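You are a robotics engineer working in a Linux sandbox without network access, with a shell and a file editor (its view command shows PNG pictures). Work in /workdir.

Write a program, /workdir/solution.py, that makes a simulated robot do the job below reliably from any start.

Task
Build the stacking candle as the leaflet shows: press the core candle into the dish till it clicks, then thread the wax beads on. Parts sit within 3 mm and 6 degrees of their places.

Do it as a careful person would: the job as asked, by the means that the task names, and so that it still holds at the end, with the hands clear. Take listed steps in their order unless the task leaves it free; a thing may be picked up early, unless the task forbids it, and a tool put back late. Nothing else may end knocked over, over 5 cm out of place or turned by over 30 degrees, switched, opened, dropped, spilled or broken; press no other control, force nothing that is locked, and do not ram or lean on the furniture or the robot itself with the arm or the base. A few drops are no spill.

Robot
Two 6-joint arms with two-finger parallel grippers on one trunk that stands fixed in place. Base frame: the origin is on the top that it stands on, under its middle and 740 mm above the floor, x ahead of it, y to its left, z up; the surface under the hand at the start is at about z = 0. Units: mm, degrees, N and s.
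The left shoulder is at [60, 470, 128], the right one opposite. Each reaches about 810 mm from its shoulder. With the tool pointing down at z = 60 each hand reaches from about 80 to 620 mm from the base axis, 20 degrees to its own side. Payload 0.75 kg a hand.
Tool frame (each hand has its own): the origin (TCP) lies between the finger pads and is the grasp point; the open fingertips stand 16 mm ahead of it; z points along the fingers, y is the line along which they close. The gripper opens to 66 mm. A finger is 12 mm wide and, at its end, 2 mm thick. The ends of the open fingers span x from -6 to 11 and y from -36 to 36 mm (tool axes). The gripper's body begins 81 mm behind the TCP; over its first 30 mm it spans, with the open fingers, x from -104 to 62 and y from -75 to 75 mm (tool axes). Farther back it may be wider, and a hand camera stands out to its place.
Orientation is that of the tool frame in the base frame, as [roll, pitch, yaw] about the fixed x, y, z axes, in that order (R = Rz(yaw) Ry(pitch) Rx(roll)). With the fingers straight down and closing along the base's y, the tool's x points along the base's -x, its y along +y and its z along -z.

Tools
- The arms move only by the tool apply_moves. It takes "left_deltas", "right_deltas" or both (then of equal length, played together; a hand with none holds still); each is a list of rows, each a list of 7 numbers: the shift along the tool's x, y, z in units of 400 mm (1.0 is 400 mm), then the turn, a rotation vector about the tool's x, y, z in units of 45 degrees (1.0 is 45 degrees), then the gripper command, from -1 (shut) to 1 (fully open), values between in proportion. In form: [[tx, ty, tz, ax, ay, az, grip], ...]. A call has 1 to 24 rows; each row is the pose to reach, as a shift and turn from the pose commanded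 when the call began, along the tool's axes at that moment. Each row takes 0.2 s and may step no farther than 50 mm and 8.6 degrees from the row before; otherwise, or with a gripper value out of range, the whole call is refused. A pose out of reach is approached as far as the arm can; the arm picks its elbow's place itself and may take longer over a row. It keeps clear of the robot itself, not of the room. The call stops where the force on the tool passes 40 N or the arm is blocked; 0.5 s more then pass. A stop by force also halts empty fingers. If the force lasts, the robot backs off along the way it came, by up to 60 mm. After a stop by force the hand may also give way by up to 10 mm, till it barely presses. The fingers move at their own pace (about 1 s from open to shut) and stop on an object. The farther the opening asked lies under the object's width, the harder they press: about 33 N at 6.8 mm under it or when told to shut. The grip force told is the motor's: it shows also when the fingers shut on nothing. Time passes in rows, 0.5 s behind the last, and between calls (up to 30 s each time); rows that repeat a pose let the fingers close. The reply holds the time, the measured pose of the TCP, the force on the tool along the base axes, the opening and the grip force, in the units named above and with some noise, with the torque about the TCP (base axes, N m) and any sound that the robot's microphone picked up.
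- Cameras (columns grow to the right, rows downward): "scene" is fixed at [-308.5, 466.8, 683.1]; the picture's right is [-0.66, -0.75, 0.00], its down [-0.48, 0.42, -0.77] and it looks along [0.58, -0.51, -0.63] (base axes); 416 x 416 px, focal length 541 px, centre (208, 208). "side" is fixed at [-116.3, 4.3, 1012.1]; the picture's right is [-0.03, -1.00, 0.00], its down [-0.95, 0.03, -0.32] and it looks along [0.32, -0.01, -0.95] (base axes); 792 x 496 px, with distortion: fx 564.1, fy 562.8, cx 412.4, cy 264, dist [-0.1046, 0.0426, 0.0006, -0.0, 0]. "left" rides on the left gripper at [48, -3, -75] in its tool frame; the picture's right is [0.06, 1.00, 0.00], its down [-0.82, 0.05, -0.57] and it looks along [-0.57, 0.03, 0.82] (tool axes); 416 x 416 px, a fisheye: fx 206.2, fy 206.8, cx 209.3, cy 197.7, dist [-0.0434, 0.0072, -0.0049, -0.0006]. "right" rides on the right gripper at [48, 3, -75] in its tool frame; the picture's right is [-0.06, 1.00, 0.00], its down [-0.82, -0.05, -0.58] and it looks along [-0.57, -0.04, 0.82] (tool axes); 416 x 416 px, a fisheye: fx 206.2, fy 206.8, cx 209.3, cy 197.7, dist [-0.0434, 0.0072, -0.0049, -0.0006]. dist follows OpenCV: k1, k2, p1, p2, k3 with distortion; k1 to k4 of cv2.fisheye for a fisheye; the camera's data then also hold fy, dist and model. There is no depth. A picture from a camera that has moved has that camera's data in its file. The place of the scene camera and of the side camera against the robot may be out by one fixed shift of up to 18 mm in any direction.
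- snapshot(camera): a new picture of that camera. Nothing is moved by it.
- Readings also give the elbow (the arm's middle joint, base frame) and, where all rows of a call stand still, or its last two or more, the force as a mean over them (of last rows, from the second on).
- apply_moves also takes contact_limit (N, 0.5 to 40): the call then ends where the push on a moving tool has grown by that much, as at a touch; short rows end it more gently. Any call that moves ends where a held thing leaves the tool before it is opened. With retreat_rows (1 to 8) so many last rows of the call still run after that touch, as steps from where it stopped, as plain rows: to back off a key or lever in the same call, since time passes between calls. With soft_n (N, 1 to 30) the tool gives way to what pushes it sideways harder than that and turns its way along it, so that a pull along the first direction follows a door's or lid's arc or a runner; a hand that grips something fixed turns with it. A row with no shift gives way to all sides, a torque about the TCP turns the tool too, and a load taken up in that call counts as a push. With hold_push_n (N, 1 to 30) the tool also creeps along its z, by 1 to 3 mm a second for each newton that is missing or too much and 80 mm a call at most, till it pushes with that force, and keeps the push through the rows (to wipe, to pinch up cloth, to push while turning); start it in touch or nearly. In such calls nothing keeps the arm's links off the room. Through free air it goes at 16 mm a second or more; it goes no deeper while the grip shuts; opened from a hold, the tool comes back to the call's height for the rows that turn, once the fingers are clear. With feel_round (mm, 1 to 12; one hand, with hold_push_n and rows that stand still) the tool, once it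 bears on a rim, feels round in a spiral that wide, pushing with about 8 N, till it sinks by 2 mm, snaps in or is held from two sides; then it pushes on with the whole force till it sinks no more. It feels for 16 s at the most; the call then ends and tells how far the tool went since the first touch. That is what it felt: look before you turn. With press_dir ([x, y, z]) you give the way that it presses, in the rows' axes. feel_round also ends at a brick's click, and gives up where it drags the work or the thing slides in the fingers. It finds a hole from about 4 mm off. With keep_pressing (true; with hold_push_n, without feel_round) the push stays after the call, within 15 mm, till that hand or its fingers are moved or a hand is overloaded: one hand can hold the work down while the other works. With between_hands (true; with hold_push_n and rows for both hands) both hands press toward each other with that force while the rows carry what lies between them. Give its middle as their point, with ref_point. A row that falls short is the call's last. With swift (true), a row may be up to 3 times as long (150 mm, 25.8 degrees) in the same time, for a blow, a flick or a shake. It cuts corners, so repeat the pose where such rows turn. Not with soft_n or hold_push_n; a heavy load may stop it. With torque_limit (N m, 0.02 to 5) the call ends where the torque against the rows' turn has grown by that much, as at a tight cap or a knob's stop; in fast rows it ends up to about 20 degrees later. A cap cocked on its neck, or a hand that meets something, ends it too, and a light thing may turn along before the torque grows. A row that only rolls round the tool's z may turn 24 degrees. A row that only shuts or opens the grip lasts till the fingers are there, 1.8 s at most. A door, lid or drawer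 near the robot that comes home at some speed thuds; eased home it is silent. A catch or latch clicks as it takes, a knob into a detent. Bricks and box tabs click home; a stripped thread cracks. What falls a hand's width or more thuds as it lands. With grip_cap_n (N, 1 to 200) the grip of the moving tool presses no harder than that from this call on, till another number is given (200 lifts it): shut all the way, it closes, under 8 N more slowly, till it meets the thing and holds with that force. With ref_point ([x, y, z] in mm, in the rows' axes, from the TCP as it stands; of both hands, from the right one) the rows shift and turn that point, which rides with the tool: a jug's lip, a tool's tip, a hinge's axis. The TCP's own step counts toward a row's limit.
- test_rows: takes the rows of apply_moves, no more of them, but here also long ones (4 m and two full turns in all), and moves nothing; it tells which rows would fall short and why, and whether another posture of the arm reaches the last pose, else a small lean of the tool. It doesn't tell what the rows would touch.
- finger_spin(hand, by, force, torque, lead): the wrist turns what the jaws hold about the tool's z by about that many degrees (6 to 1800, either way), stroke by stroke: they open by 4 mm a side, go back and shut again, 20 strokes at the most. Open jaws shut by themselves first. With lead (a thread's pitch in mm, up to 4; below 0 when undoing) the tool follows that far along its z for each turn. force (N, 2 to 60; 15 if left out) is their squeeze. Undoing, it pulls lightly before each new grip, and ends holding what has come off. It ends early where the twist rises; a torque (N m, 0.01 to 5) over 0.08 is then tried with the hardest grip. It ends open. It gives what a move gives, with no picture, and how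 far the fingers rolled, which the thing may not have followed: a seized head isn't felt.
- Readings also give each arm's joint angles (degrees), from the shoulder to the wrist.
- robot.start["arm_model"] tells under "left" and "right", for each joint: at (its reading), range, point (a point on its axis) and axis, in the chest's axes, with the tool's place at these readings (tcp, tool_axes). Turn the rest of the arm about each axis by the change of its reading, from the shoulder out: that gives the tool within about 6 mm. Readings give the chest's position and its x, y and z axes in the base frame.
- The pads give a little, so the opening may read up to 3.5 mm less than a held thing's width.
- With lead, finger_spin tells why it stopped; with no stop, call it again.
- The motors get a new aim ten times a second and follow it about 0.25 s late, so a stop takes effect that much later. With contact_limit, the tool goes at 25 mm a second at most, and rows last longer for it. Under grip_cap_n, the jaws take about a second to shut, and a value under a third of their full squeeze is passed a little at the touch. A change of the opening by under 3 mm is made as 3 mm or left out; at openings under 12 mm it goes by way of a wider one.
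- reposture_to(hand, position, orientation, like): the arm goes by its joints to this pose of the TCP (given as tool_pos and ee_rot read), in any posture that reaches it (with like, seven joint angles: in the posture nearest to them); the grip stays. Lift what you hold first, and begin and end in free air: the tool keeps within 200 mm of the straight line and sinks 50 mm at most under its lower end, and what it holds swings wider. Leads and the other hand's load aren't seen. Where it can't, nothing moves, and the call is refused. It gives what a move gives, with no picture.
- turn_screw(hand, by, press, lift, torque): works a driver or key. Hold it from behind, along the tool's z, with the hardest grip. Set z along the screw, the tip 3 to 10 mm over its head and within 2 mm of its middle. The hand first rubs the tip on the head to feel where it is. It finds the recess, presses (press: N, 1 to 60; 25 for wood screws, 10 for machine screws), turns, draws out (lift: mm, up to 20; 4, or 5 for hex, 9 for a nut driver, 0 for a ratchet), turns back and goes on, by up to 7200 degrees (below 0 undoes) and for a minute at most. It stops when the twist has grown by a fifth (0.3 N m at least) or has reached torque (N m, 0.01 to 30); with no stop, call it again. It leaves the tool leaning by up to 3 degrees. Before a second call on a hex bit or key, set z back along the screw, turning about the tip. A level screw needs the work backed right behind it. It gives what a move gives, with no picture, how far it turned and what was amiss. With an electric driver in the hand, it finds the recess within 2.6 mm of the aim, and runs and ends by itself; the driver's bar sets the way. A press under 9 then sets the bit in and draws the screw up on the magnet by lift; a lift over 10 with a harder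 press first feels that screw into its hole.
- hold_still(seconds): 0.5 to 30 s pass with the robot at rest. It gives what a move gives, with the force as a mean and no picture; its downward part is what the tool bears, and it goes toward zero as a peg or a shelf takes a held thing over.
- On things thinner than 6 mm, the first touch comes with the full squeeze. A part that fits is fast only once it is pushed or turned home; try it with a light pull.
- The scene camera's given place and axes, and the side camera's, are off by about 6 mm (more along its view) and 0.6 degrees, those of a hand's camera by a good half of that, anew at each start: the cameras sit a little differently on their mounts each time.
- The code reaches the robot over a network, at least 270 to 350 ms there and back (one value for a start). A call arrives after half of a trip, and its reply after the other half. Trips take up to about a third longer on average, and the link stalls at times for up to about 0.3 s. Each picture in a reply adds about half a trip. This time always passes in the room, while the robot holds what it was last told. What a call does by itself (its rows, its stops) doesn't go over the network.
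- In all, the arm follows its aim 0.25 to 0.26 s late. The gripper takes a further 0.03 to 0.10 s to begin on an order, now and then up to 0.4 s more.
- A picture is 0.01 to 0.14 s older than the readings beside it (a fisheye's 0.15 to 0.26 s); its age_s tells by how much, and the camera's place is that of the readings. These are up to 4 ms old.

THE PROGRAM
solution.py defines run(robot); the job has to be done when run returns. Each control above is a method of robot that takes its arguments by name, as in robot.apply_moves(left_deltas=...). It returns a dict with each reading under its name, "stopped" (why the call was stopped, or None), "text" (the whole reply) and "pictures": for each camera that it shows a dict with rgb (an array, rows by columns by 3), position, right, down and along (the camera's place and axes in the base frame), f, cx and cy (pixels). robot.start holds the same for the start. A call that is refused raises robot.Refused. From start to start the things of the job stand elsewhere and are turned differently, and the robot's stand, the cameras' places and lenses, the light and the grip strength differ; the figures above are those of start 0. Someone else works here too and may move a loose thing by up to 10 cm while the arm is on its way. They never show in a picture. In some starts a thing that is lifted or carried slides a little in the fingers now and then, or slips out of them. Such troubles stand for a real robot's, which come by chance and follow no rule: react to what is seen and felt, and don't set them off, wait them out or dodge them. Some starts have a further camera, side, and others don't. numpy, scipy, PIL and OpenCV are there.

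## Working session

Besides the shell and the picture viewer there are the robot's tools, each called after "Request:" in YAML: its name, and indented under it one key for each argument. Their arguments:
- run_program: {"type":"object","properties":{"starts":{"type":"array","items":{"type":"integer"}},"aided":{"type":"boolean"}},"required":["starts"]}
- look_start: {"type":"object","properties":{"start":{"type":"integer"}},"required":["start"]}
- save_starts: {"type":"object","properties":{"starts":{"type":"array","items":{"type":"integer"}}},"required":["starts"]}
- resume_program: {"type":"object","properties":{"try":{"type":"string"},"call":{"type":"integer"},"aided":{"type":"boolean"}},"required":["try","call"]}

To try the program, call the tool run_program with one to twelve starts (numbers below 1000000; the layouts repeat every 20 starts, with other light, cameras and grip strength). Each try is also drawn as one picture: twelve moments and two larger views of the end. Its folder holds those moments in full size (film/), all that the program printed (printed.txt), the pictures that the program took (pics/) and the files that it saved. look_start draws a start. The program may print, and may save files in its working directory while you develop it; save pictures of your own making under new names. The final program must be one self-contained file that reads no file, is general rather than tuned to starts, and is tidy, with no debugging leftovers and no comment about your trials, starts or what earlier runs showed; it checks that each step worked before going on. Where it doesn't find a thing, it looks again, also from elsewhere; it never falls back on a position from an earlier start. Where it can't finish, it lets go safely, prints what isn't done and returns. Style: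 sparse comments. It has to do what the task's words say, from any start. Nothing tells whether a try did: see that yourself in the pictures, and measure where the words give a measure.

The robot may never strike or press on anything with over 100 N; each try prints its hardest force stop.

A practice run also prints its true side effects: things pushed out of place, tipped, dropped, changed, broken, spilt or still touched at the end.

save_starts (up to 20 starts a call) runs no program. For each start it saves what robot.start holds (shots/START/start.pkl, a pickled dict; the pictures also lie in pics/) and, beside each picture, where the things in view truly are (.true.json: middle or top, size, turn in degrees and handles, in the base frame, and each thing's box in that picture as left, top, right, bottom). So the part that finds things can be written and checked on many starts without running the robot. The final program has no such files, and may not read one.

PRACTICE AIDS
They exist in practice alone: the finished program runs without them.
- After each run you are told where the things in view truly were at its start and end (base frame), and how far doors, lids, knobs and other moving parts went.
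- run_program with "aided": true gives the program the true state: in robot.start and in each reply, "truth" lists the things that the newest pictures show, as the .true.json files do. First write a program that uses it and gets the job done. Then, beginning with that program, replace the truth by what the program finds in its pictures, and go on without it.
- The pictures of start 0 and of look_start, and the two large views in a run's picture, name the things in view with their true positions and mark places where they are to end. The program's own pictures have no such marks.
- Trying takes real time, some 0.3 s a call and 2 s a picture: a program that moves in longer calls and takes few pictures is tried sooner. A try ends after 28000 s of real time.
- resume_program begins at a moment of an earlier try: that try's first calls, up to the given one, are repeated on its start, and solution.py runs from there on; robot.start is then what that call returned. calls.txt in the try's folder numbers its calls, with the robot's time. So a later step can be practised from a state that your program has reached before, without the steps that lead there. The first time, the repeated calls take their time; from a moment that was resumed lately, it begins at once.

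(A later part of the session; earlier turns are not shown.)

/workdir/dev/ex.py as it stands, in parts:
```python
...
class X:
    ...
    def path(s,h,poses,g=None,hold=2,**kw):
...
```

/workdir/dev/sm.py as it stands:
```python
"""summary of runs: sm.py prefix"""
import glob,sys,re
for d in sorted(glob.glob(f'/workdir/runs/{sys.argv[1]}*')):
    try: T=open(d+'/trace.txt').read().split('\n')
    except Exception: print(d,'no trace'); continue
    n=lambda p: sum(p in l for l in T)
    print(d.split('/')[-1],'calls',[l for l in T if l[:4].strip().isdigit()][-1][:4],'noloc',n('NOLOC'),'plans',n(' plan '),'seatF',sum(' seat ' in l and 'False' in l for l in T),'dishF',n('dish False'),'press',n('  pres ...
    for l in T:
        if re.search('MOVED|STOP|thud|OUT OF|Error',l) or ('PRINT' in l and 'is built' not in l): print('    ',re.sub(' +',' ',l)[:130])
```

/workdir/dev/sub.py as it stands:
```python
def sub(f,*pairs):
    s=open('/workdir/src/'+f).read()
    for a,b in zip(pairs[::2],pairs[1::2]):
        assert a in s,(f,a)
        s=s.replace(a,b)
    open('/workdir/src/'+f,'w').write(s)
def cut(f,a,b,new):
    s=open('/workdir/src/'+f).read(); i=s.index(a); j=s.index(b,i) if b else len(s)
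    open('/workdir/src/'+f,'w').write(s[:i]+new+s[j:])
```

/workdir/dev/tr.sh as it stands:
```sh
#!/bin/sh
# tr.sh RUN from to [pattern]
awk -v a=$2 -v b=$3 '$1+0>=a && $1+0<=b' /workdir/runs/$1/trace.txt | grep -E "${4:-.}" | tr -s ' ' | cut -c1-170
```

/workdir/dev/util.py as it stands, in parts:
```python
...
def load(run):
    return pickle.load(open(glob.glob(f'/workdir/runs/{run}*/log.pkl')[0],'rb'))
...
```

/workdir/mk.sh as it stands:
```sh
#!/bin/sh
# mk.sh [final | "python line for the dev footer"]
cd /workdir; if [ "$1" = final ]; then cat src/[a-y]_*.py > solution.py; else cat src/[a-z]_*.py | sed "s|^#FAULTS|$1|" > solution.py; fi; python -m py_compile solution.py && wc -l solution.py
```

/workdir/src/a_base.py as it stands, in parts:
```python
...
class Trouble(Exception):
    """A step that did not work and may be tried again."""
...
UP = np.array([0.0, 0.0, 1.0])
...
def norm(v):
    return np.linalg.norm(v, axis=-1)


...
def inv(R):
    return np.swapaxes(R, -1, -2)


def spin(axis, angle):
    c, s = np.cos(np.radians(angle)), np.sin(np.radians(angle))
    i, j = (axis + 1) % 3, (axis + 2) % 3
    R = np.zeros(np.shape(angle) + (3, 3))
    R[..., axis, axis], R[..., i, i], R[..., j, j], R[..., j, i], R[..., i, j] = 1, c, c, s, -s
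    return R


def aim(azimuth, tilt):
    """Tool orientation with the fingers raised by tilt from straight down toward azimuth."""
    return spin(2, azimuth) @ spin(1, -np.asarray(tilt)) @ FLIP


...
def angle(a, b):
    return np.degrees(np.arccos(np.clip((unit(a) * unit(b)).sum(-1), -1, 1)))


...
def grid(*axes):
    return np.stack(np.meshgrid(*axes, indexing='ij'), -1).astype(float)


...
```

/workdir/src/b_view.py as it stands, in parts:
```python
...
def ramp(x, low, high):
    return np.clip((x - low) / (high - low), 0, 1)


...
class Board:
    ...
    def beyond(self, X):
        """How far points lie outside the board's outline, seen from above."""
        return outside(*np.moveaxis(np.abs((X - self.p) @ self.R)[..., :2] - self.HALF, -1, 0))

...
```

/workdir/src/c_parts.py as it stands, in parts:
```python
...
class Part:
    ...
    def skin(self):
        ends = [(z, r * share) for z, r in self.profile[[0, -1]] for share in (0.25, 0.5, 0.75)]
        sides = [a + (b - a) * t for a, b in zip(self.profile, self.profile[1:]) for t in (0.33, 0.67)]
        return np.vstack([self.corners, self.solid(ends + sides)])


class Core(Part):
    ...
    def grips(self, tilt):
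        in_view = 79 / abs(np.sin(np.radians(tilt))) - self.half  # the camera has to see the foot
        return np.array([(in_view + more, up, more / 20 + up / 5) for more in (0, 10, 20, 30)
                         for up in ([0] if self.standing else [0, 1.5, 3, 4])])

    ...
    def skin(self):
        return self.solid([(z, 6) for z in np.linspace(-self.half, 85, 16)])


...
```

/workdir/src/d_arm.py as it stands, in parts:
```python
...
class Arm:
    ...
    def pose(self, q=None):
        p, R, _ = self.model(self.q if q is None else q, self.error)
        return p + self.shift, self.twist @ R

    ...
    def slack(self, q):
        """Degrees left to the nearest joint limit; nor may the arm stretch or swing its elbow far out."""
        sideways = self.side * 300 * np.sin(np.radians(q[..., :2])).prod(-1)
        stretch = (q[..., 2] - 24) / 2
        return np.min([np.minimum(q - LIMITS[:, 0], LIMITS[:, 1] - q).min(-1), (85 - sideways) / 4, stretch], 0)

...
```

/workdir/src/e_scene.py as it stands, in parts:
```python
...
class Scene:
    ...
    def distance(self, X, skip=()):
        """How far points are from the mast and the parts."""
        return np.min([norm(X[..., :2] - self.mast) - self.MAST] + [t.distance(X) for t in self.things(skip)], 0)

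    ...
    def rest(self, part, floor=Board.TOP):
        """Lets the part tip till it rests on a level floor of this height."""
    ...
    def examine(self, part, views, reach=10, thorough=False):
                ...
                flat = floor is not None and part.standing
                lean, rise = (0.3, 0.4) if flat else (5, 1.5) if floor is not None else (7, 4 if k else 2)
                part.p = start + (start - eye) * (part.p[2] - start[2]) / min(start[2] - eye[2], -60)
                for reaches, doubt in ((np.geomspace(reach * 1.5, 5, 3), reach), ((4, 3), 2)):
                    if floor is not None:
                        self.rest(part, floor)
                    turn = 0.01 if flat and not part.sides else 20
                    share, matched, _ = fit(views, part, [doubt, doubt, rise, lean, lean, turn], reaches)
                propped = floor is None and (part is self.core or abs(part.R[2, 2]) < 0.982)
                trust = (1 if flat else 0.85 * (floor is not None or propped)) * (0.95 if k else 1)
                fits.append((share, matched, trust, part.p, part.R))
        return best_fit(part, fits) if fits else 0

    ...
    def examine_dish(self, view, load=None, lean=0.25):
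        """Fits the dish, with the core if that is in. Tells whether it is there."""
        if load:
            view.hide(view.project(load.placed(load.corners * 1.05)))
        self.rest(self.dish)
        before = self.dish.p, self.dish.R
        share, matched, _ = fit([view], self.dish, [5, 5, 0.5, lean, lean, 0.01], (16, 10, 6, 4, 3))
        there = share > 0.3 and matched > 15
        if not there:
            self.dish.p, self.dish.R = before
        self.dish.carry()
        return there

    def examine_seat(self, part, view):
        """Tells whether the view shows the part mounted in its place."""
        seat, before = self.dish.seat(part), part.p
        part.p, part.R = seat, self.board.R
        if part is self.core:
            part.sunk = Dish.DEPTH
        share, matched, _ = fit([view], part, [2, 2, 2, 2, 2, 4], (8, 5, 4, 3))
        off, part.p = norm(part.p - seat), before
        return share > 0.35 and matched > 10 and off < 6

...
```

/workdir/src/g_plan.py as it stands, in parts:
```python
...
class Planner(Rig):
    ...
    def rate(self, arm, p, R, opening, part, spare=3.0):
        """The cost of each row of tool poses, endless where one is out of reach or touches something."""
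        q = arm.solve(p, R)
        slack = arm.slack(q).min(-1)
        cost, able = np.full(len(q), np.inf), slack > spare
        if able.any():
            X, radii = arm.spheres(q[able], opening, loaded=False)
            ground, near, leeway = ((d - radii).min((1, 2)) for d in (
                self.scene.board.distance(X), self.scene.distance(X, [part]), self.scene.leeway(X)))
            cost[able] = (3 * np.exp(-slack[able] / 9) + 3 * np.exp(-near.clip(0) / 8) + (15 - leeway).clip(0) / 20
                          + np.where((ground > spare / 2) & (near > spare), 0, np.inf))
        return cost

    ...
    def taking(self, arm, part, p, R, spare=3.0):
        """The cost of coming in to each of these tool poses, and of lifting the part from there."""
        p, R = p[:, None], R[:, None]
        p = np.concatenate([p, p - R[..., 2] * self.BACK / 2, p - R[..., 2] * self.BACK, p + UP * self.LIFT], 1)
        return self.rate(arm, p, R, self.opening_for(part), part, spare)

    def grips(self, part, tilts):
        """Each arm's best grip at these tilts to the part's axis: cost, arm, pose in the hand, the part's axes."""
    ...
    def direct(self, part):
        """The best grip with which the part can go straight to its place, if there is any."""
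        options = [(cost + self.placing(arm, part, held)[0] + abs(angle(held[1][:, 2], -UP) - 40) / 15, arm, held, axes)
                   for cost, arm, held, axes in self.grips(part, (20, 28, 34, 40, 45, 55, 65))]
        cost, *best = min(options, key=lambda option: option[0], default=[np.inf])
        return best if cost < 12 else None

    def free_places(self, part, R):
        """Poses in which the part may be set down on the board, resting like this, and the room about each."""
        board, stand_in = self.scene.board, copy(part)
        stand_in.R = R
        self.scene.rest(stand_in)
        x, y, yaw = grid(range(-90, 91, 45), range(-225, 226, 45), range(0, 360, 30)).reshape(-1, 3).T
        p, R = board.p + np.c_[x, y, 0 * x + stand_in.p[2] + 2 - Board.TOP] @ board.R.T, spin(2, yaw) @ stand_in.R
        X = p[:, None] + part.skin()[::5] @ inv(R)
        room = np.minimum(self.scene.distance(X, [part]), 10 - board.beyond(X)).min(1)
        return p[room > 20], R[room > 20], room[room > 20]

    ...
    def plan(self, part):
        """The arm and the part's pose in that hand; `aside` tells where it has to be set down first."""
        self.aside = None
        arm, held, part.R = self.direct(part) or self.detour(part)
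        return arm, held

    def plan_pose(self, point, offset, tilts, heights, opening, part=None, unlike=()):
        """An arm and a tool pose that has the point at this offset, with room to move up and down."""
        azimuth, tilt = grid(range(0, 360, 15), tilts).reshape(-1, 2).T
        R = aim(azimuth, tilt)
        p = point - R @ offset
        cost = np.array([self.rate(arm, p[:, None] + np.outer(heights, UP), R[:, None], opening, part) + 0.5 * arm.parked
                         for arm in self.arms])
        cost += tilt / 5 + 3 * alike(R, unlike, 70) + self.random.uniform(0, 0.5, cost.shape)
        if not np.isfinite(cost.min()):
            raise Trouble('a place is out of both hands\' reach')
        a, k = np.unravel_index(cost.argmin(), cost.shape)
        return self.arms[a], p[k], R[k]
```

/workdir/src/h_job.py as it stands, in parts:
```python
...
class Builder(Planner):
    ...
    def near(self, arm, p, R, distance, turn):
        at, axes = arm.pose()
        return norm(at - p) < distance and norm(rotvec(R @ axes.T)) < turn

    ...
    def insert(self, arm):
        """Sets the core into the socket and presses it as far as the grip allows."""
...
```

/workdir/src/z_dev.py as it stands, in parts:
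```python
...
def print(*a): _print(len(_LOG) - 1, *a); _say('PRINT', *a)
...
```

```bash
cd /workdir/dev; python - <<'E'
from sub import *
cut('g_plan.py','    def free_places(','    def plan_pose(','''    def set_downs(self, part, arm, held):
        """Good ways to set the part down on the board with this grip: cost, the pose to let go in, the resting pose."""
        scene, settled = self.scene, copy(part)
        x, y, azimuth = grid(range(-90, 91, 45), range(-225, 226, 45), range(0, 360, 30)).reshape(-1, 3).T
        places, turns = scene.board.p + np.c_[x, y, 0 * x] @ scene.board.R.T, spin(2, azimuth)
        for tilt in (0, 25, 45, 58, -25, -45):
            lean = settled.R = aim(0, tilt) @ held[1]
            settled.p = scene.board.p
            scene.rest(settled)
            tipping = angle(lean[:, 2], settled.R[:, 2])
            if tipping > (6 if part is scene.core else 36) or (part is scene.core and settled.standing):
                continue
            p, R = places + (2 - (part.corners @ lean[2]).min()) * UP, turns @ lean
            X = p[:, None] + part.skin()[::5] @ inv(R)
            room = np.minimum(scene.distance(X, [part]), 10 - scene.board.beyond(X)).min(1)
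            free = np.flatnonzero(room > 15)
            tool = R[free] @ held[1].T
            cost = self.taking(arm, part, p[free] - tool @ held[0], tool) + 60 / room[free] + norm(p[free] - part.p) / 300
            upright = abs(settled.R[2, 2]) if part.reversible else settled.R[2, 2]
            cost += tipping / 30 + 2 * (1 - upright)
            for price, k in sorted(zip(cost, free))[:20:5]:
                yield price, (p[k], R[k]), (np.r_[p[k, :2], settled.p[2]], turns[k] @ settled.R)

    def detour(self, part):
        """A grip with which to set the part down so that it can then go to its place, or at least lies better."""
        tilts = (0, 20, 40, 65, 90, 115, 140, 160, -20, -40, -65, -90, -115, -140, -160)
        options = [(cost + price, grip, aside, rested)
                   for cost, *grip in sorted(self.grips(part, tilts), key=lambda option: option[0])[:10]
                   for price, aside, rested in self.set_downs(part, *grip[:2]) if np.isfinite(price)]
        options, before = sorted(options, key=lambda option: option[0]), (part.p, part.R)
        for _, grip, self.aside, (part.p, part.R) in options[:30]:
            works = self.direct(part)
            part.p, part.R = before
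            if works:
                return grip
        if options:
            _, grip, self.aside, _ = options[0]
            return grip

    def plan(self, part):
        """The arm and the part's pose in that hand; `aside` tells where it has to be set down first."""
        self.aside = None
        for self.spare in (self.SPARE, self.SPARE / 3):
            grip = self.direct(part) or self.detour(part)
            if grip:
                arm, held, part.R = grip
                return arm, held
        part.lost = True
        raise Trouble(f'there is no way to take the {part.name}')

''')
E
grep -n "spare" ../src/*.py
```

```text
../src/g_plan.py:14:    def rate(self, arm, p, R, opening, part, spare=3.0):
../src/g_plan.py:18:        cost, able = np.full(len(q), np.inf), slack > spare
../src/g_plan.py:24:                          + np.where((ground > spare / 2) & (near > spare), 0, np.inf))
../src/g_plan.py:38:    def placing(self, arm, part, held, spare=3.0):
../src/g_plan.py:46:        cost = self.rate(arm, p, R, self.opening_for(part), part, spare)
../src/g_plan.py:53:    def taking(self, arm, part, p, R, spare=3.0):
../src/g_plan.py:57:        return self.rate(arm, p, R, self.opening_for(part), part, spare)
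../src/g_plan.py:128:        for self.spare in (self.SPARE, self.SPARE / 3):
../src/h_job.py:120:            if not np.isfinite(self.taking(arm, part, p[None], R[None], spare=0)):
../src/h_job.py:169:            cost, Q = self.placing(arm, part, arm.held, spare=0)
../src/z_dev.py:84:        s.watch(arm); c, Q = s.placing(arm, part, arm.held, spare=0)
```

```bash
cd /workdir/dev; python - <<'E'
from sub import *
sub('g_plan.py','''        for self.spare in (self.SPARE, self.SPARE / 3):
            grip = self.direct(part) or self.detour(part)
            if grip:
                arm, held, part.R = grip
                return arm, held
        part.lost = True
        raise Trouble(f'there is no way to take the {part.name}')
''','''        arm, held, part.R = self.direct(part) or self.detour(part)
        return arm, held
''','''        if options:
            _, grip, self.aside, _ = options[0]
            return grip
''','''        if not options:
            part.lost = True
            raise Trouble(f'there is no way to take the {part.name}')
        _, grip, self.aside, _ = options[0]
        return grip
''','spare=3.0','spare=1.0',
'''            cost[able] = (3 * np.exp(-slack[able] / 9) + 3 * np.exp(-near.clip(0) / 8) + (15 - leeway).clip(0) / 20
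                          + np.where((ground > spare / 2) & (near > spare), 0, np.inf))
''','''            least = np.min([slack[able], near, 2 * ground], 0)
            cost[able] = (3 * np.exp(-slack[able] / 9) + 3 * np.exp(-near.clip(0) / 8) + (15 - leeway).clip(0) / 20
                          + np.where(least > spare, 3 * ramp(least, 3.5, 1), np.inf))
''')
sub('e_scene.py','''        there = share > 0.3 and matched > 15
''','''        there = share > 0.3 and share * matched > 7
''','return share > 0.35 and matched > 10 and off < 6','return share > (0.48 if part.light else 0.3) and matched > 10 and off < 6',
'''                propped = floor is None''','''                if floor is not None and not flat:
                    part.p[2] = max(part.p[2], floor - (part.corners @ part.R[2]).min())
                propped = floor is None''')
E
(timeout 560 python t21.py > /tmp/t21.txt 2>&1 &) ; timeout 560 python t29.py 1; cat /tmp/t21.txt
```

```text
4 core candle [ 452.04 -143.07    6.  ] [ 0.15 -0.99 -0.  ] dist 25
14 core candle [203.36  87.43  17.  ] [-0.28 -0.96 -0.  ] dist 0
('blue ', 0) dir40,0 dir40,0
('blue ', 120) dir65,0 det159,2 det159,2 det114,1 dir65,0 dir65,0 dir65,0 det114,1 dir65,0 dir65,0 det114,2 det139,2 dir65,0
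('blue ', 180) det159,2 det139,1 det139,1 det139,2 det139,1
('core ', 90) dir45,0 dir55,0 dir65,0 dir65,0 NON dir65,0 dir65,0 det90,0 dir40,0 det90,0 dir65,0 dir65,0 dir65,0 dir65,0 dir65,0 NON dir65,0 det90,0 dir40,0 dir65,0
('green', 0) dir40,0 dir40,0
('green', 60) dir65,0 dir40,0
('green', 90) dir40,0 dir55,0 dir65,0 dir40,0 dir55,0 dir40,0 dir55,0
('green', 120) dir45,0 dir55,0 dir40,0 dir65,0
('green', 180) dir40,0 dir40,0 dir40,0 dir40,0 dir40,0
('purpl', 0) dir40,0 dir45,0 dir40,0 dir40,0 dir28,0 dir40,0 dir40,0
('purpl', 60) dir40,0
('purpl', 90) dir45,0 det90,1 dir40,0 dir40,0 dir55,0 dir65,0
('purpl', 120) dir40,0 dir65,0 dir40,0
('purpl', 180) dir40,0 dir40,0 dir40,0
 0 co:l40,0.1 pi:r45,0.3 ye:r40,0.4 gr:r40,0.4 wh:l40,0.9 pu:l45,1.1 or:l40,1.1 bl:r40,1.0 1.5
 1 co:l40,0.1 pi:r40,0.3 ye:l40,0.4 gr:r40,0.3 wh:l34,1.1 pu:r34,1.2 or:r45,1.3 bl:l40,1.0 1.6
 2 co:l40,0.2 pi:r65,0.2 ye:l40,0.6 gr:r40,0.3 wh:l40,1.2 pu:r40,1.2 or:l40,1.3 bl:r40,0.9 1.3
 3 co:l40,0.1 pi:r45,0.3 ye:r40,0.3 gr:l40,0.3 wh:l40,0.9 pu:r40,1.2 or:l40,1.1 bl:l40,0.9 1.5
 4 co:l40,0.1 pi:r40,0.3 ye:r40,0.3 gr:r40,0.3 wh:l40,0.8 pu:r40,1.2 or:l40,1.1 bl:r40,0.9 1.6
 5 co:l40,0.1 pi:r40,0.3 ye:l45,0.4 gr:r40,0.3 wh:l40,1.0 pu:r45,1.2 P14 or:l40,1.2 bl:r40,0.9 P8 1.5
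 6 co:l40,0.1 pi:r40,0.4 ye:l40,0.3 gr:r40,0.4 wh:l40,0.8 pu:r55,1.2 P15 or:l40,1.1 bl:r40,1.0 1.4
 7 co:l40,0.1 pi:r55,0.2 ye:l40,0.3 gr:r40,0.3 wh:l40,0.8 pu:r40,1.3 or:l40,1.1 bl:l28,1.0 1.7
 8 co:l40,0.1 pi:r45,0.3 ye:l40,0.3 gr:r40,0.4 wh:l40,0.8 pu:r40,1.3 P23 or:l40,1.1 bl:r40,1.0 1.4
 9 co:l40,0.1 pi:r40,0.3 ye:l40,0.4 gr:r40,0.3 wh:l40,0.9 pu:r40,1.2 or:l28,1.3 bl:r40,1.0 P8 1.6
10 co:l40,0.1 pi:r40,0.4 ye:l40,0.3 gr:r40,0.4 wh:r40,1.0 pu:r34,1.5 or:l28,0.8 bl:r40,1.0 1.6
11 co:l40,0.1 pi:r40,0.4 ye:l40,0.3 gr:l40,0.3 wh:l40,0.8 pu:r40,1.2 or:l40,1.1 bl:r40,1.0 1.6
12 co:l40,0.1 pi:r40,0.3 ye:l40,0.3 gr:r40,0.3 wh:l40,0.9 pu:r40,1.2 or:l40,1.1 bl:r55,0.9 1.6
13 co:l40,0.1 pi:r40,0.3 ye:l40,0.4 gr:r40,0.3 wh:l40,1.0 pu:r34,1.2 or:l40,1.2 bl:r40,0.9 1.7
14 co:l40,0.1 pi:r34,0.6 ye:l40,0.3 gr:r40,0.3 wh:l40,1.0 pu:r40,1.2 P12 or:l40,1.1 bl:l40,0.9 1.7
15 co:l40,0.1 pi:r40,0.3 ye:l40,0.3 gr:r40,0.3 wh:l40,0.8 pu:r40,1.0 or:l40,1.1 bl:r34,1.0 1.7
16 co:l40,0.2 pi:r40,0.3 ye:r40,0.3 gr:l40,0.4 wh:l40,1.1 pu:r40,1.2 or:l40,1.2 bl:r40,0.9 1.5
17 co:l40,0.2 pi:r40,0.3 ye:l40,0.5 gr:r40,0.3 wh:l40,1.1 pu:l40,1.4 or:l40,1.2 bl:r40,0.9 1.3
18 co:l40,0.2 pi:r40,0.2 ye:r40,0.3 gr:r40,0.3 wh:l40,1.0 pu:r40,1.2 P15 or:l40,1.2 bl:r40,0.9 1.5
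19 co:l40,0.2 pi:r40,0.3 ye:l40,0.7 gr:r40,0.3 wh:l55,1.0 pu:l40,1.6 or:r65,1.2 bl:r40,1.0 1.5
```

```bash
cd /workdir; python - <<'E'
import sys; sys.path.insert(0,'dev')
from sub import *
sub('c_parts.py','for more in (0, 10, 20, 30)','for more in (0, 10, 20, 30, 50)')
E
./mk.sh "_FAULTS = {'green': [(130, 240), (55, 200)], 'purple': [(130, 240), (60, 220)], 'blue': [(130, 240), (55, 220)]}; _ONLY = ['core','green','purple','blue']"
```

```text
1698 solution.py
```

Request:
run_program:
  starts: [120,123,125]
  aided: true

```text
start 120: the program ran to its end; ended at 1573 s after 577 calls; force stops 0; side effects: none; picture: runs/021_start120/film.png
truly, at the start (base frame, mm): candle dish middle [296.0, 50.0, 26.0], turned -97.0 degrees; pink fluted bead middle [371.0, -245.0, 20.0], turned -133.0 degrees; yellow hexagon bead middle [252.0, -121.0, 21.0], turned -3.0 degrees; green ball bead middle [170.0, 33.0, 29.0], turned 17.0 degrees; white disc bead middle [162.0, 257.0, 14.0], turned -56.0 degrees; purple square bead middle [207.0, -237.0, 13.0], turned -10.0 degrees; orange disc bead middle [280.0, 248.0, 19.0], turned -170.0 degrees; blue cone bead middle [409.0, -60.0, 25.0], turned -139.0 degrees; core candle middle [381.0, 171.0, 113.0], turned -97.0 degrees; stacking candle work board middle [296.0, 50.0, 17.0], turned -97.0 degrees; stacking candle leaflet middle [582.0, -20.0, 133.0], turned -90.0 degrees; grooved post middle [288.0, -395.0, 81.0], turned -90.0 degrees; grooved post middle [228.0, -395.0, 81.0], turned -90.0 degrees; grooved post middle [348.0, -395.0, 81.0], turned -90.0 degrees; grooved post middle [408.0, -395.0, 81.0], turned -90.0 degrees
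truly, at the end (base frame, mm): candle dish middle [296.0, 50.0, 26.0], turned -97.0 degrees; pink fluted bead middle [371.0, -245.0, 20.0], turned -133.0 degrees; yellow hexagon bead middle [252.0, -121.0, 21.0], turned -3.0 degrees; green ball bead middle [296.0, 49.0, 59.0], turned 14.0 degrees; white disc bead middle [162.0, 257.0, 14.0], turned -56.0 degrees; purple square bead middle [207.0, -237.0, 13.0], turned -10.0 degrees; orange disc bead middle [280.0, 248.0, 19.0], turned -170.0 degrees; blue cone bead middle [409.0, -61.0, 25.0], turned -139.0 degrees; core candle middle [296.0, 50.0, 126.0], turned -147.0 degrees; grooved post middle [348.0, -395.0, 81.0], turned -90.0 degrees; grooved post middle [288.0, -395.0, 81.0], turned -90.0 degrees; grooved post middle [408.0, -395.0, 81.0], turned -90.0 degrees; grooved post middle [228.0, -395.0, 81.0], turned -90.0 degrees; beeswax candle middle [233.0, -480.0, 43.0], turned -90.0 degrees; lantern roof middle [368.0, -520.0, 40.0], turned -90.0 degrees; candle cup middle [233.0, -570.0, 24.0], turned -90.0 degrees
76 Mishap: the green ball bead left the fingers.
113 Mishap: the green ball bead left the fingers.
175 Mishap: the fingers do not get round the green ball bead.
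213 Mishap: the fingers do not get round the green ball bead.
259 Mishap: the fingers do not get round the green ball bead.
305 Mishap: the fingers do not get round the green ball bead.
358 Mishap: the fingers do not get round the green ball bead.
397 Mishap: the fingers do not get round the green ball bead.
444 Mishap: the fingers do not get round the green ball bead.
493 Mishap: the fingers do not get round the green ball bead.
541 Mishap: the fingers do not get round the green ball bead.
573 Giving up: the green ball bead could not be put in its place.
577 Not in place: pink fluted bead, yellow hexagon bead, green ball bead, white disc bead, purple square bead, orange disc bead, blue cone bead.
577 calls 578 cpu 177

start 123: the program ran to its end; ended at 750 s after 328 calls; force stops 0; side effects: none; picture: runs/021_start123/film.png
truly, at the start (base frame, mm): candle dish middle [279.0, 30.0, 26.0], turned -86.0 degrees; pink fluted bead middle [254.0, -265.0, 18.0], turned 16.0 degrees; yellow hexagon bead middle [135.0, -47.0, 18.0], turned -62.0 degrees; green ball bead middle [254.0, 164.0, 29.0], turned -65.0 degrees; white disc bead middle [340.0, 325.0, 15.0], turned -175.0 degrees; purple square bead middle [219.0, -110.0, 24.0], turned -167.0 degrees; orange disc bead middle [140.0, 142.0, 19.0], turned -141.0 degrees; blue cone bead middle [382.0, 78.0, 25.0], turned -39.0 degrees; core candle middle [339.0, 165.0, 113.0], turned -86.0 degrees; stacking candle work board middle [279.0, 30.0, 17.0], turned -86.0 degrees; stacking candle leaflet middle [568.0, -48.0, 133.0], turned -88.0 degrees; grooved post middle [288.0, -395.0, 81.0], turned -90.0 degrees; grooved post middle [348.0, -395.0, 81.0], turned -90.0 degrees; grooved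 post middle [228.0, -395.0, 81.0], turned -90.0 degrees; grooved post middle [408.0, -395.0, 81.0], turned -90.0 degrees
truly, at the end (base frame, mm): candle dish middle [279.0, 31.0, 26.0], turned -86.0 degrees; pink fluted bead middle [254.0, -265.0, 18.0], turned 16.0 degrees; yellow hexagon bead middle [135.0, -47.0, 18.0], turned -62.0 degrees; green ball bead middle [278.0, 31.0, 59.0], turned -106.0 degrees; white disc bead middle [340.0, 325.0, 15.0], turned -175.0 degrees; purple square bead middle [280.0, 30.0, 89.0], turned 92.0 degrees; orange disc bead middle [139.0, 142.0, 19.0], turned -141.0 degrees; blue cone bead middle [279.0, 30.0, 116.0], turned 143.0 degrees; core candle middle [279.0, 31.0, 126.0], turned -135.0 degrees; grooved post middle [348.0, -395.0, 81.0], turned -90.0 degrees; grooved post middle [288.0, -395.0, 81.0], turned -90.0 degrees; grooved post middle [408.0, -395.0, 81.0], turned -90.0 degrees; grooved post middle [228.0, -395.0, 81.0], turned -90.0 degrees; beeswax candle middle [233.0, -480.0, 43.0], turned -90.0 degrees; lantern roof middle [368.0, -520.0, 40.0], turned -90.0 degrees; candle cup middle [233.0, -570.0, 24.0], turned -90.0 degrees
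118 Mishap: the purple square bead left the fingers.
147 Mishap: the purple square bead left the fingers.
221 Mishap: the blue cone bead left the fingers.
255 Mishap: the blue cone bead left the fingers.
328 Not in place: pink fluted bead, yellow hexagon bead, white disc bead, orange disc bead.
328 calls 329 cpu 50

start 125: the program ran to its end; ended at 1058 s after 452 calls; force stops 1, the hardest at 40 N; side effects: none; picture: runs/021_start125/film.png
truly, at the start (base frame, mm): candle dish middle [276.0, -50.0, 26.0], turned -93.0 degrees; pink fluted bead middle [352.0, -230.0, 23.0], turned -7.0 degrees; yellow hexagon bead middle [344.0, 244.0, 16.0], turned 93.0 degrees; green ball bead middle [107.0, -197.0, 18.0], turned -36.0 degrees; white disc bead middle [259.0, 309.0, 8.0], turned 100.0 degrees; purple square bead middle [343.0, -320.0, 24.0], turned -22.0 degrees; orange disc bead middle [299.0, 110.0, 19.0], turned 46.0 degrees; blue cone bead middle [425.0, -322.0, 14.0], turned -85.0 degrees; core candle middle [352.0, 77.0, 113.0], turned -93.0 degrees; grooved post middle [408.0, -395.0, 81.0], turned -90.0 degrees; grooved post middle [348.0, -395.0, 81.0], turned -90.0 degrees; grooved post middle [288.0, -395.0, 81.0], turned -90.0 degrees; lantern roof middle [368.0, -520.0, 40.0], turned -90.0 degrees; grooved post middle [228.0, -395.0, 81.0], turned -90.0 degrees; beeswax candle middle [233.0, -480.0, 43.0], turned -90.0 degrees; candle cup middle [233.0, -570.0, 24.0], turned -90.0 degrees
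truly, at the end (base frame, mm): candle dish middle [277.0, -49.0, 26.0], turned -93.0 degrees; pink fluted bead middle [352.0, -230.0, 23.0], turned -7.0 degrees; yellow hexagon bead middle [344.0, 245.0, 16.0], turned 93.0 degrees; green ball bead middle [277.0, -50.0, 59.0], turned -169.0 degrees; white disc bead middle [259.0, 309.0, 8.0], turned 100.0 degrees; purple square bead middle [277.0, -49.0, 89.0], turned -93.0 degrees; orange disc bead middle [299.0, 111.0, 19.0], turned 46.0 degrees; blue cone bead middle [277.0, -50.0, 116.0], turned 131.0 degrees; core candle middle [277.0, -49.0, 126.0], turned -135.0 degrees; grooved post middle [348.0, -395.0, 81.0], turned -90.0 degrees; grooved post middle [288.0, -395.0, 81.0], turned -90.0 degrees; grooved post middle [408.0, -395.0, 81.0], turned -90.0 degrees; grooved post middle [228.0, -395.0, 81.0], turned -90.0 degrees; beeswax candle middle [233.0, -480.0, 43.0], turned -90.0 degrees; lantern roof middle [368.0, -520.0, 40.0], turned -90.0 degrees; candle cup middle [233.0, -570.0, 24.0], turned -90.0 degrees
88 Mishap: the green ball bead left the fingers.
120 Mishap: the green ball bead left the fingers.
139 Mishap: the left arm was stopped: stopped in row 4 (left hand): the force on the tool passed its limit at 40 N (the readings are from after the stop); the commanded pose is now the measured one.
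167 Mishap: the left arm finds no clear way.
222 Mishap: the purple square bead left the fingers.
256 Mishap: the purple square bead left the fingers.
342 Mishap: the blue cone bead left the fingers.
377 Mishap: the blue cone bead left the fingers.
452 Not in place: pink fluted bead, yellow hexagon bead, white disc bead, orange disc bead.
452 calls 453 cpu 83
```

```bash
cd /workdir; python dev/sm.py 021 | cut -c1-120 | grep -v "do not get round"; dev/tr.sh 021_start120 110 180 'seek|plan|DETOUR|PRINT|update|examine|grip|DROP' | cut -c1-150| head -50; echo; dev/tr.sh 021_start125 118 200 'seek|plan|DETOUR|PRINT|update|examine|grip|DROP|reach' | cut -c1-150 | head -60
```

```text
021_start120 calls  577 noloc 5 plans 99 seatF 6 dishF 0 press 5 minheld 0.59 minseat 0.75
      75 HEARD thud
      76 PRINT Mishap: the green ball bead left the fingers.
      112 HEARD thud
      113 PRINT Mishap: the green ball bead left the fingers.
      573 PRINT Giving up: the green ball bead could not be put in its place.
      577 PRINT Not in place: pink fluted bead, yellow hexagon bead, green ball bead, white disc bead, purple square bea
021_start123 calls  328 noloc 7 plans 16 seatF 11 dishF 1 press 6 minheld 0.72 minseat 0.62
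      117 HEARD thud
      118 PRINT Mishap: the purple square bead left the fingers.
      146 HEARD thud
      147 PRINT Mishap: the purple square bead left the fingers.
      220 HEARD thud
      221 PRINT Mishap: the blue cone bead left the fingers.
      249 MOVED blue [394.0, 83.0, 25.0] [392.0, 82.0, 38.0] 1
      254 HEARD thud
      255 PRINT Mishap: the blue cone bead left the fingers.
      328 PRINT Not in place: pink fluted bead, yellow hexagon bead, white disc bead, orange disc bead.
021_start125 calls  452 noloc 11 plans 25 seatF 21 dishF 0 press 8 minheld 0.67 minseat 0.6
      87 HEARD thud
      88 PRINT Mishap: the green ball bead left the fingers.
      119 HEARD thud
      120 MOVED green [20.0, 98.0, 24.0] [-24.0, 128.0, 18.0] 0
      120 PRINT Mishap: the green ball bead left the fingers.
      139 STOP stopped in row 4 (left hand): the force on the tool passed its limit at 40 N (the readings are from after
      139 PRINT Mishap: the left arm was stopped: stopped in row 4 (left hand): the force on the tool passed its limit a
      167 PRINT Mishap: the left arm finds no clear way.
      221 HEARD thud
      222 PRINT Mishap: the purple square bead left the fingers.
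      255 HEARD thud
      256 PRINT Mishap: the purple square bead left the fingers.
      341 HEARD thud
      342 PRINT Mishap: the blue cone bead left the fingers.
      376 HEARD thud
      377 PRINT Mishap: the blue cone bead left the fingers.
      452 PRINT Not in place: pink fluted bead, yellow hexagon bead, white disc bead, orange disc bead.
 111 DROP green [241.9 42.5 200. ]
 112 grip 60.00 60.20
 113 PRINT Mishap: the green ball bead left the fingers.
 114 grip 66.00 65.60
 127 seek green True [0.89, 0.9] [249.4 42.6 46.4] err [-0.4 -0.9 1.4] tilt 27/32 true [249. 45. 45.]
 135 seek green True [0.8] [249.8 43.5 45.9] err [0. 0. 0.9] tilt 34/32 true [249. 45. 45.]
 135 plan green left [3.5 0. 9.5] tilt 65
 139 update green True err [-3.3 -0.9 3.4] tilt 40/32 true [249. 45. 45.]
 139 plan green left [3.5 0. 9.5] tilt 40
 142 update green True err [-0.8 2.5 2. ] tilt 33/32 true [249. 45. 45.]
 142 plan green left [3.5 0. 9.5] tilt 65
 145 update green True err [-0.8 -1.5 3.1] tilt 37/32 true [249. 45. 45.]
 145 plan green right [3.5 0. 9.5] tilt 55
 150 update green True err [-0.5 -1.8 2.2] tilt 33/32 true [249. 45. 45.]
 150 plan green left [3.5 0. 9.5] tilt 65
 155 update green True err [-2.5 -0.2 3.1] tilt 37/32 true [249. 45. 45.]
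 155 plan green right [3.5 0. 9.5] tilt 34
 160 update green True err [ 0.9 -2. 3.5] tilt 30/32 true [249. 45. 45.]
 160 plan green right [3.5 0. 9.5] tilt 40
 163 update green True err [-0.6 -1.1 2.7] tilt 33/32 true [249. 45. 45.]
 163 plan green left [3.5 0. 9.5] tilt 65
 168 update green True err [-2.2 0.9 2.5] tilt 37/32 true [249. 45. 45.]
 168 plan green left [3.5 0. 9.5] tilt 34
 171 update green True err [-0.5 2.3 2.1] tilt 31/32 true [249. 45. 45.]
 171 plan green left [3.5 0. 9.5] tilt 65
 175 update green True err [-2.6 -0.7 3.2] tilt 36/32 true [249. 45. 45.]
 175 PRINT Mishap: the fingers do not get round the green ball bead.
 175 plan green left [ 3.8 0. 10.5] tilt 34
 179 update green True err [-0.8 2.9 2.9] tilt 32/32 true [249. 45. 45.]
 179 plan green left [3.5 0. 9.5] tilt 65

 118 DROP green [215. -61.8 200. ]
 119 grip 60.00 60.10
 120 PRINT Mishap: the green ball bead left the fingers.
 121 grip 66.00 66.00
 122 reach [163.3 -72.2 267.9] off [-2. -0.1 -4.5] 0.6 F [ 0.5 -0.3 -3. ]
 135 seek green True [0.64] [639.2 293.4 22.9] err [669.1 167.1 4.9] tilt 60/0 true [-24. 128. 18.]
 139 PRINT Mishap: the left arm was stopped: stopped in row 4 (left hand): the force on the tool passed its limit at 40 N (the readings are from after
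 154 seek green True [0.92] [-28.8 130.8 17.5] err [ 1.6 2.3 -0.5] tilt 0/0 true [-24. 128. 18.]
 154 plan green left [3.5 0. 9.5] tilt 40
 158 update green True err [ 1.4 1.1 -0.5] tilt 0/0 true [-24. 128. 18.]
 158 plan green left [3.5 0. 9.5] tilt 40
 159 reach [-46.6 129.6 43.9] off [-1.5 0.1 -1.4] 0.1 F [-1.4 -1.3 2.5]
 160 examine green 0.74 err [ 0.8 0.6 -0.7] tilt 0/0 true [-24. 128. 18.]
 162 reach [-33. 129.1 26.9] off [ 0.8 1.6 -1.5] 0.3 F [-1. -2. 2.3]
 163 examine green 0.61 err [ 1.8 1. -0.4] tilt 0/0 true [-24. 128. 18.]
 164 grip 0 45.30
 165 reach [-31.9 131. 53.3] off [-1.2 1.9 -3.6] 0.7 F [-0.4 -0.4 -4.7]
 166 reach [-31.9 131. 85.3] off [-0.4 1.5 -1.8] 0.5 F [ 0.3 0.1 -4.9]
 167 PRINT Mishap: the left arm finds no clear way.
 172 reach [-30.7 129.4 49.7] off [0.1 0.2 0.2] 0.2 F [-1.2 -0.8 2.2]
 173 reach [-30.7 129.4 25.7] off [ 0.6 -1. 0.8] 0.2 F [-1.4 -0.8 3.7]
 174 grip 66.00 66.00
 175 reach [-74.3 129.3 86.9] off [-0.8 0.4 -0.8] 0.3 F [-0.5 -0.6 -5.1]
 175 plan green left [3.5 0. 9.5] tilt 40
 177 update green True err [ 0.2 1.2 -0.5] tilt 0/0 true [-23. 127. 18.]
 177 plan green left [3.5 0. 9.5] tilt 40
 178 reach [-44.5 137.5 43.9] off [-0. -0.7 0.2] 0.3 F [-0.6 0.5 3.2]
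 179 examine green 0.74 err [ 0.5 0.7 -0.5] tilt 0/0 true [-23. 127. 18.]
 181 reach [-31.9 129.9 27.1] off [ 0.4 -0. -1.1] 0.3 F [-0.6 -1.4 2.7]
 182 examine green 0.67 err [ 0.8 -0.1 -0.3] tilt 0/0 true [-23. 127. 18.]
 183 grip 0 45.60
 184 reach [-30.6 130.4 53.6] off [-0.1 0.5 1.3] 0.2 F [-0.5 -0.2 -5.4]
 185 reach [-30.6 130.4 85.6] off [-0.5 0.4 -0.2] 0.2 F [ 0.1 -0.3 -5.5]
 192 reach [266.1 -47.4 267.6] off [-0. 0.3 -1.6] 0.3 F [-1.9 8. -4.2]
 194 reach [266.5 -47.5 251.1] off [ 0.2 -0.1 -1.1] 0.2 F [ 0.4 -0.9 2.4]
 195 reach [266.5 -47.5 234.7] off [-0.4 -0.3 0. ] 0.3 F [ 0.7 -0.9 2.4]
 196 reach [266.5 -47.5 218.3] off [ 0.5 -0.4 -1.4] 0.2 F [-0.3 -1. 2.3]
 197 reach [266.5 -47.5 201.8] off [ 0.9 -0.1 -1.1] 0.3 F [-0.3 0. 2.6]
 198 reach [266.5 -47.5 185.4] off [ 0.8 -0.2 -0.4] 0.4 F [-0.1 -1.4 2. ]
 199 reach [266.5 -47.5 168.9] off [ 0.8 -0.5 -0.1] 0.5 F [-0.7 -1.3 2.7]
 200 reach [266.5 -47.5 152.5] off [ 0.7 -0.2 -0.8] 0.1 F [-0.1 -3. 2.2]
```

```bash
cd /workdir; dev/tr.sh 021_start125 122 142 | cut -c1-150; cat dev/v.py | head -30; python - <<'E'
import json,glob
for s in range(20):
    T={}
    for f in glob.glob(f'/workdir/shots/{s}/pics/*.true.json'):
        for t in json.load(open(f))['things']: T[t['name']]=t
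    l=T.get('stacking candle leaflet'); d=T['candle dish']
    if l: print(s,d['centre'],d['yaw'],l['centre'],l['yaw'],l.get('size'),l.get('tilt'))
E
```

```text
 122 reach [163.3 -72.2 267.9] off [-2. -0.1 -4.5] 0.6 F [ 0.5 -0.3 -3. ]
 123 look r ok [161.1 -72. 263.6] az 12 t 39 shift [ 0.5 -0.7 -0. ]
 123 dish True 0.83 121.79 [268.7 -50.2 41. ] err [-0.3 0.3 0. ] tilt 0/0 true [276. -50. 26.]
 123 seat green False 0.00 0.08 [-24. 128. 18.]
 123 route r 1 [ 83.3 4.6 98.8 -34.9 64.9 82.3]
 125 look r ok [208.6 -66. 190.8] az 15 t 36 shift [ 0.1 0.1 -0.1]
 125 dish True 0.80 152.44 [268.5 -49.9 41.1] err [-0.4 0.6 0.1] tilt 0/0 true [276. -50. 26.]
 125 seat green False 0.02 1.12 [-24. 128. 18.]
 125 route r 1 [ 83.3 4.6 98.8 -34.9 64.9 82.3]
 127 look r ok [210.4 -65.5 189.4] az 15 t 36 shift [-0. 0.1 -0.1]
 127 dish True 0.76 144.62 [268.6 -49.8 41.1] err [-0.4 0.7 0.1] tilt 0/0 true [276. -50. 26.]
 127 seat green False 0.02 1.31 [-24. 128. 18.]
 127 route r 2 [ 34.9 -7. 81.2 1.7 104.3 1.7]
 130 look r ok [ 310.5 -290.3 315.1] az 48 t 0 shift [-0.1 -0.2 -0.2]
 130 route r 1 [ 65.5 0.2 74. 1.7 104.3 67.3]
 132 look r ok [ 197.9 -148.7 310.5] az -129 t 0 shift [-0. -0.2 -0.1]
 132 route r 1 [ 59.2 -16. 91.2 1.8 103.1 -29.1]
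 135 look r ok [ 189.8 -241.8 311.6] az 110 t 0 shift [-0.7 -0.5 -0. ]
 135 seek green True [0.64] [639.2 293.4 22.9] err [669.1 167.1 4.9] tilt 60/0 true [-24. 128. 18.]
 135 route r 1 [ 12.5 -18.5 92.1 3.8 95.1 -10.3]
 136 route l 1 [-18.6 45.6 36.3 0.7 97.1 -16.9]
 138 look l NOLOC [581.2 293.1 140.5] az 110 t 0 shift [0. 0. 0.]
 138 route l 1 [-18.6 45.6 36.3 0.7 97.1 -16.9]
 139 STOP stopped in row 4 (left hand): the force on the tool passed its limit at 40 N (the readings are from after the stop); the commanded pose is n
 139 PRINT Mishap: the left arm was stopped: stopped in row 4 (left hand): the force on the tool passed its limit at 40 N (the readings are from after
 140 route l 2 [-77.9 10.2 91.3 25.5 48.8 -42.5]
"""python v.py RUN i j k ... : draws logged views with the parts' estimates"""
from lib import *
def logged(L,i,post=True):
    r=L[i][2]; d=r['view']; pic=list(r['pictures'].values())[0]
    v=View(pic,d['p'],d['R'],d['mount'],d['opening']); v.balance(d['gain']); S=Scene(); S.board=Board(0,0,0); S.board.p,S.board.R=d['board']; S.core.sunk=d['sunk']; v.board=S.board
    for t in [S.dish,S.core,S.holder]+S.beads:
        if t.name in d['parts']: t.p,t.R=d['parts'][t.name]
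    S.dish.mounted=([S.core]+S.beads)[:d['stack']]; load=None
    if d['load']:
        load=[t for t in [S.core]+S.beads if t.name==d['load']][0]; load.p,load.R=v.p+v.R@d['held'][0],v.R@d['held'][1]
    v.d=d; return v,S,load
if __name__=='__main__':
    L=load(sys.argv[1]); ims=[]; idx=[a for a in sys.argv[2:] if a.isdigit()]; sc=1 if 's' in sys.argv else 2
    for i in idx:
        v,S,ld=logged(L,int(i))
        ims.append(draw(v,[] if 'raw' in sys.argv else [t for t in S.things() if t is not S.holder]+[S.board],sc))
    montage(ims,min(len(ims),4//sc),labels=idx)
1 [300.0, -41.0, 26.0] -89.0 [569.0, 56.0, 133.0] -92.0 [420.0, 193.0, 265.0] 0
2 [355.0, -31.0, 26.0] -90.0 [630.0, -29.0, 133.0] -90.0 [420.0, 193.0, 265.0] 0
4 [284.0, 12.0, 26.0] -84.0 [578.0, -15.0, 133.0] -89.0 [420.0, 193.0, 265.0] 0
5 [276.0, -50.0, 26.0] -93.0 [575.0, -23.0, 133.0] -89.0 [420.0, 193.0, 265.0] 0
8 [296.0, 41.0, 26.0] -93.0 [575.0, 7.0, 133.0] -88.0 [420.0, 193.0, 265.0] 0
9 [261.0, -33.0, 26.0] -88.0 [565.0, 52.0, 133.0] -86.0 [420.0, 193.0, 265.0] 0
13 [287.0, -46.0, 26.0] -95.0 [572.0, -34.0, 133.0] -92.0 [420.0, 193.0, 265.0] 0
14 [288.0, 2.0, 26.0] -92.0 [578.0, 48.0, 133.0] -88.0 [420.0, 193.0, 265.0] 0
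16 [307.0, -46.0, 26.0] -86.0 [582.0, -20.0, 133.0] -90.0 [420.0, 193.0, 265.0] 0
17 [334.0, -31.0, 26.0] -94.0 [612.0, 72.0, 133.0] -92.0 [420.0, 193.0, 265.0] 0
18 [298.0, -51.0, 26.0] -86.0 [582.0, -20.0, 133.0] -90.0 [420.0, 193.0, 265.0] 0
19 [337.0, -51.0, 26.0] -90.0 [618.0, -28.0, 133.0] -90.0 [420.0, 193.0, 265.0] 0
```

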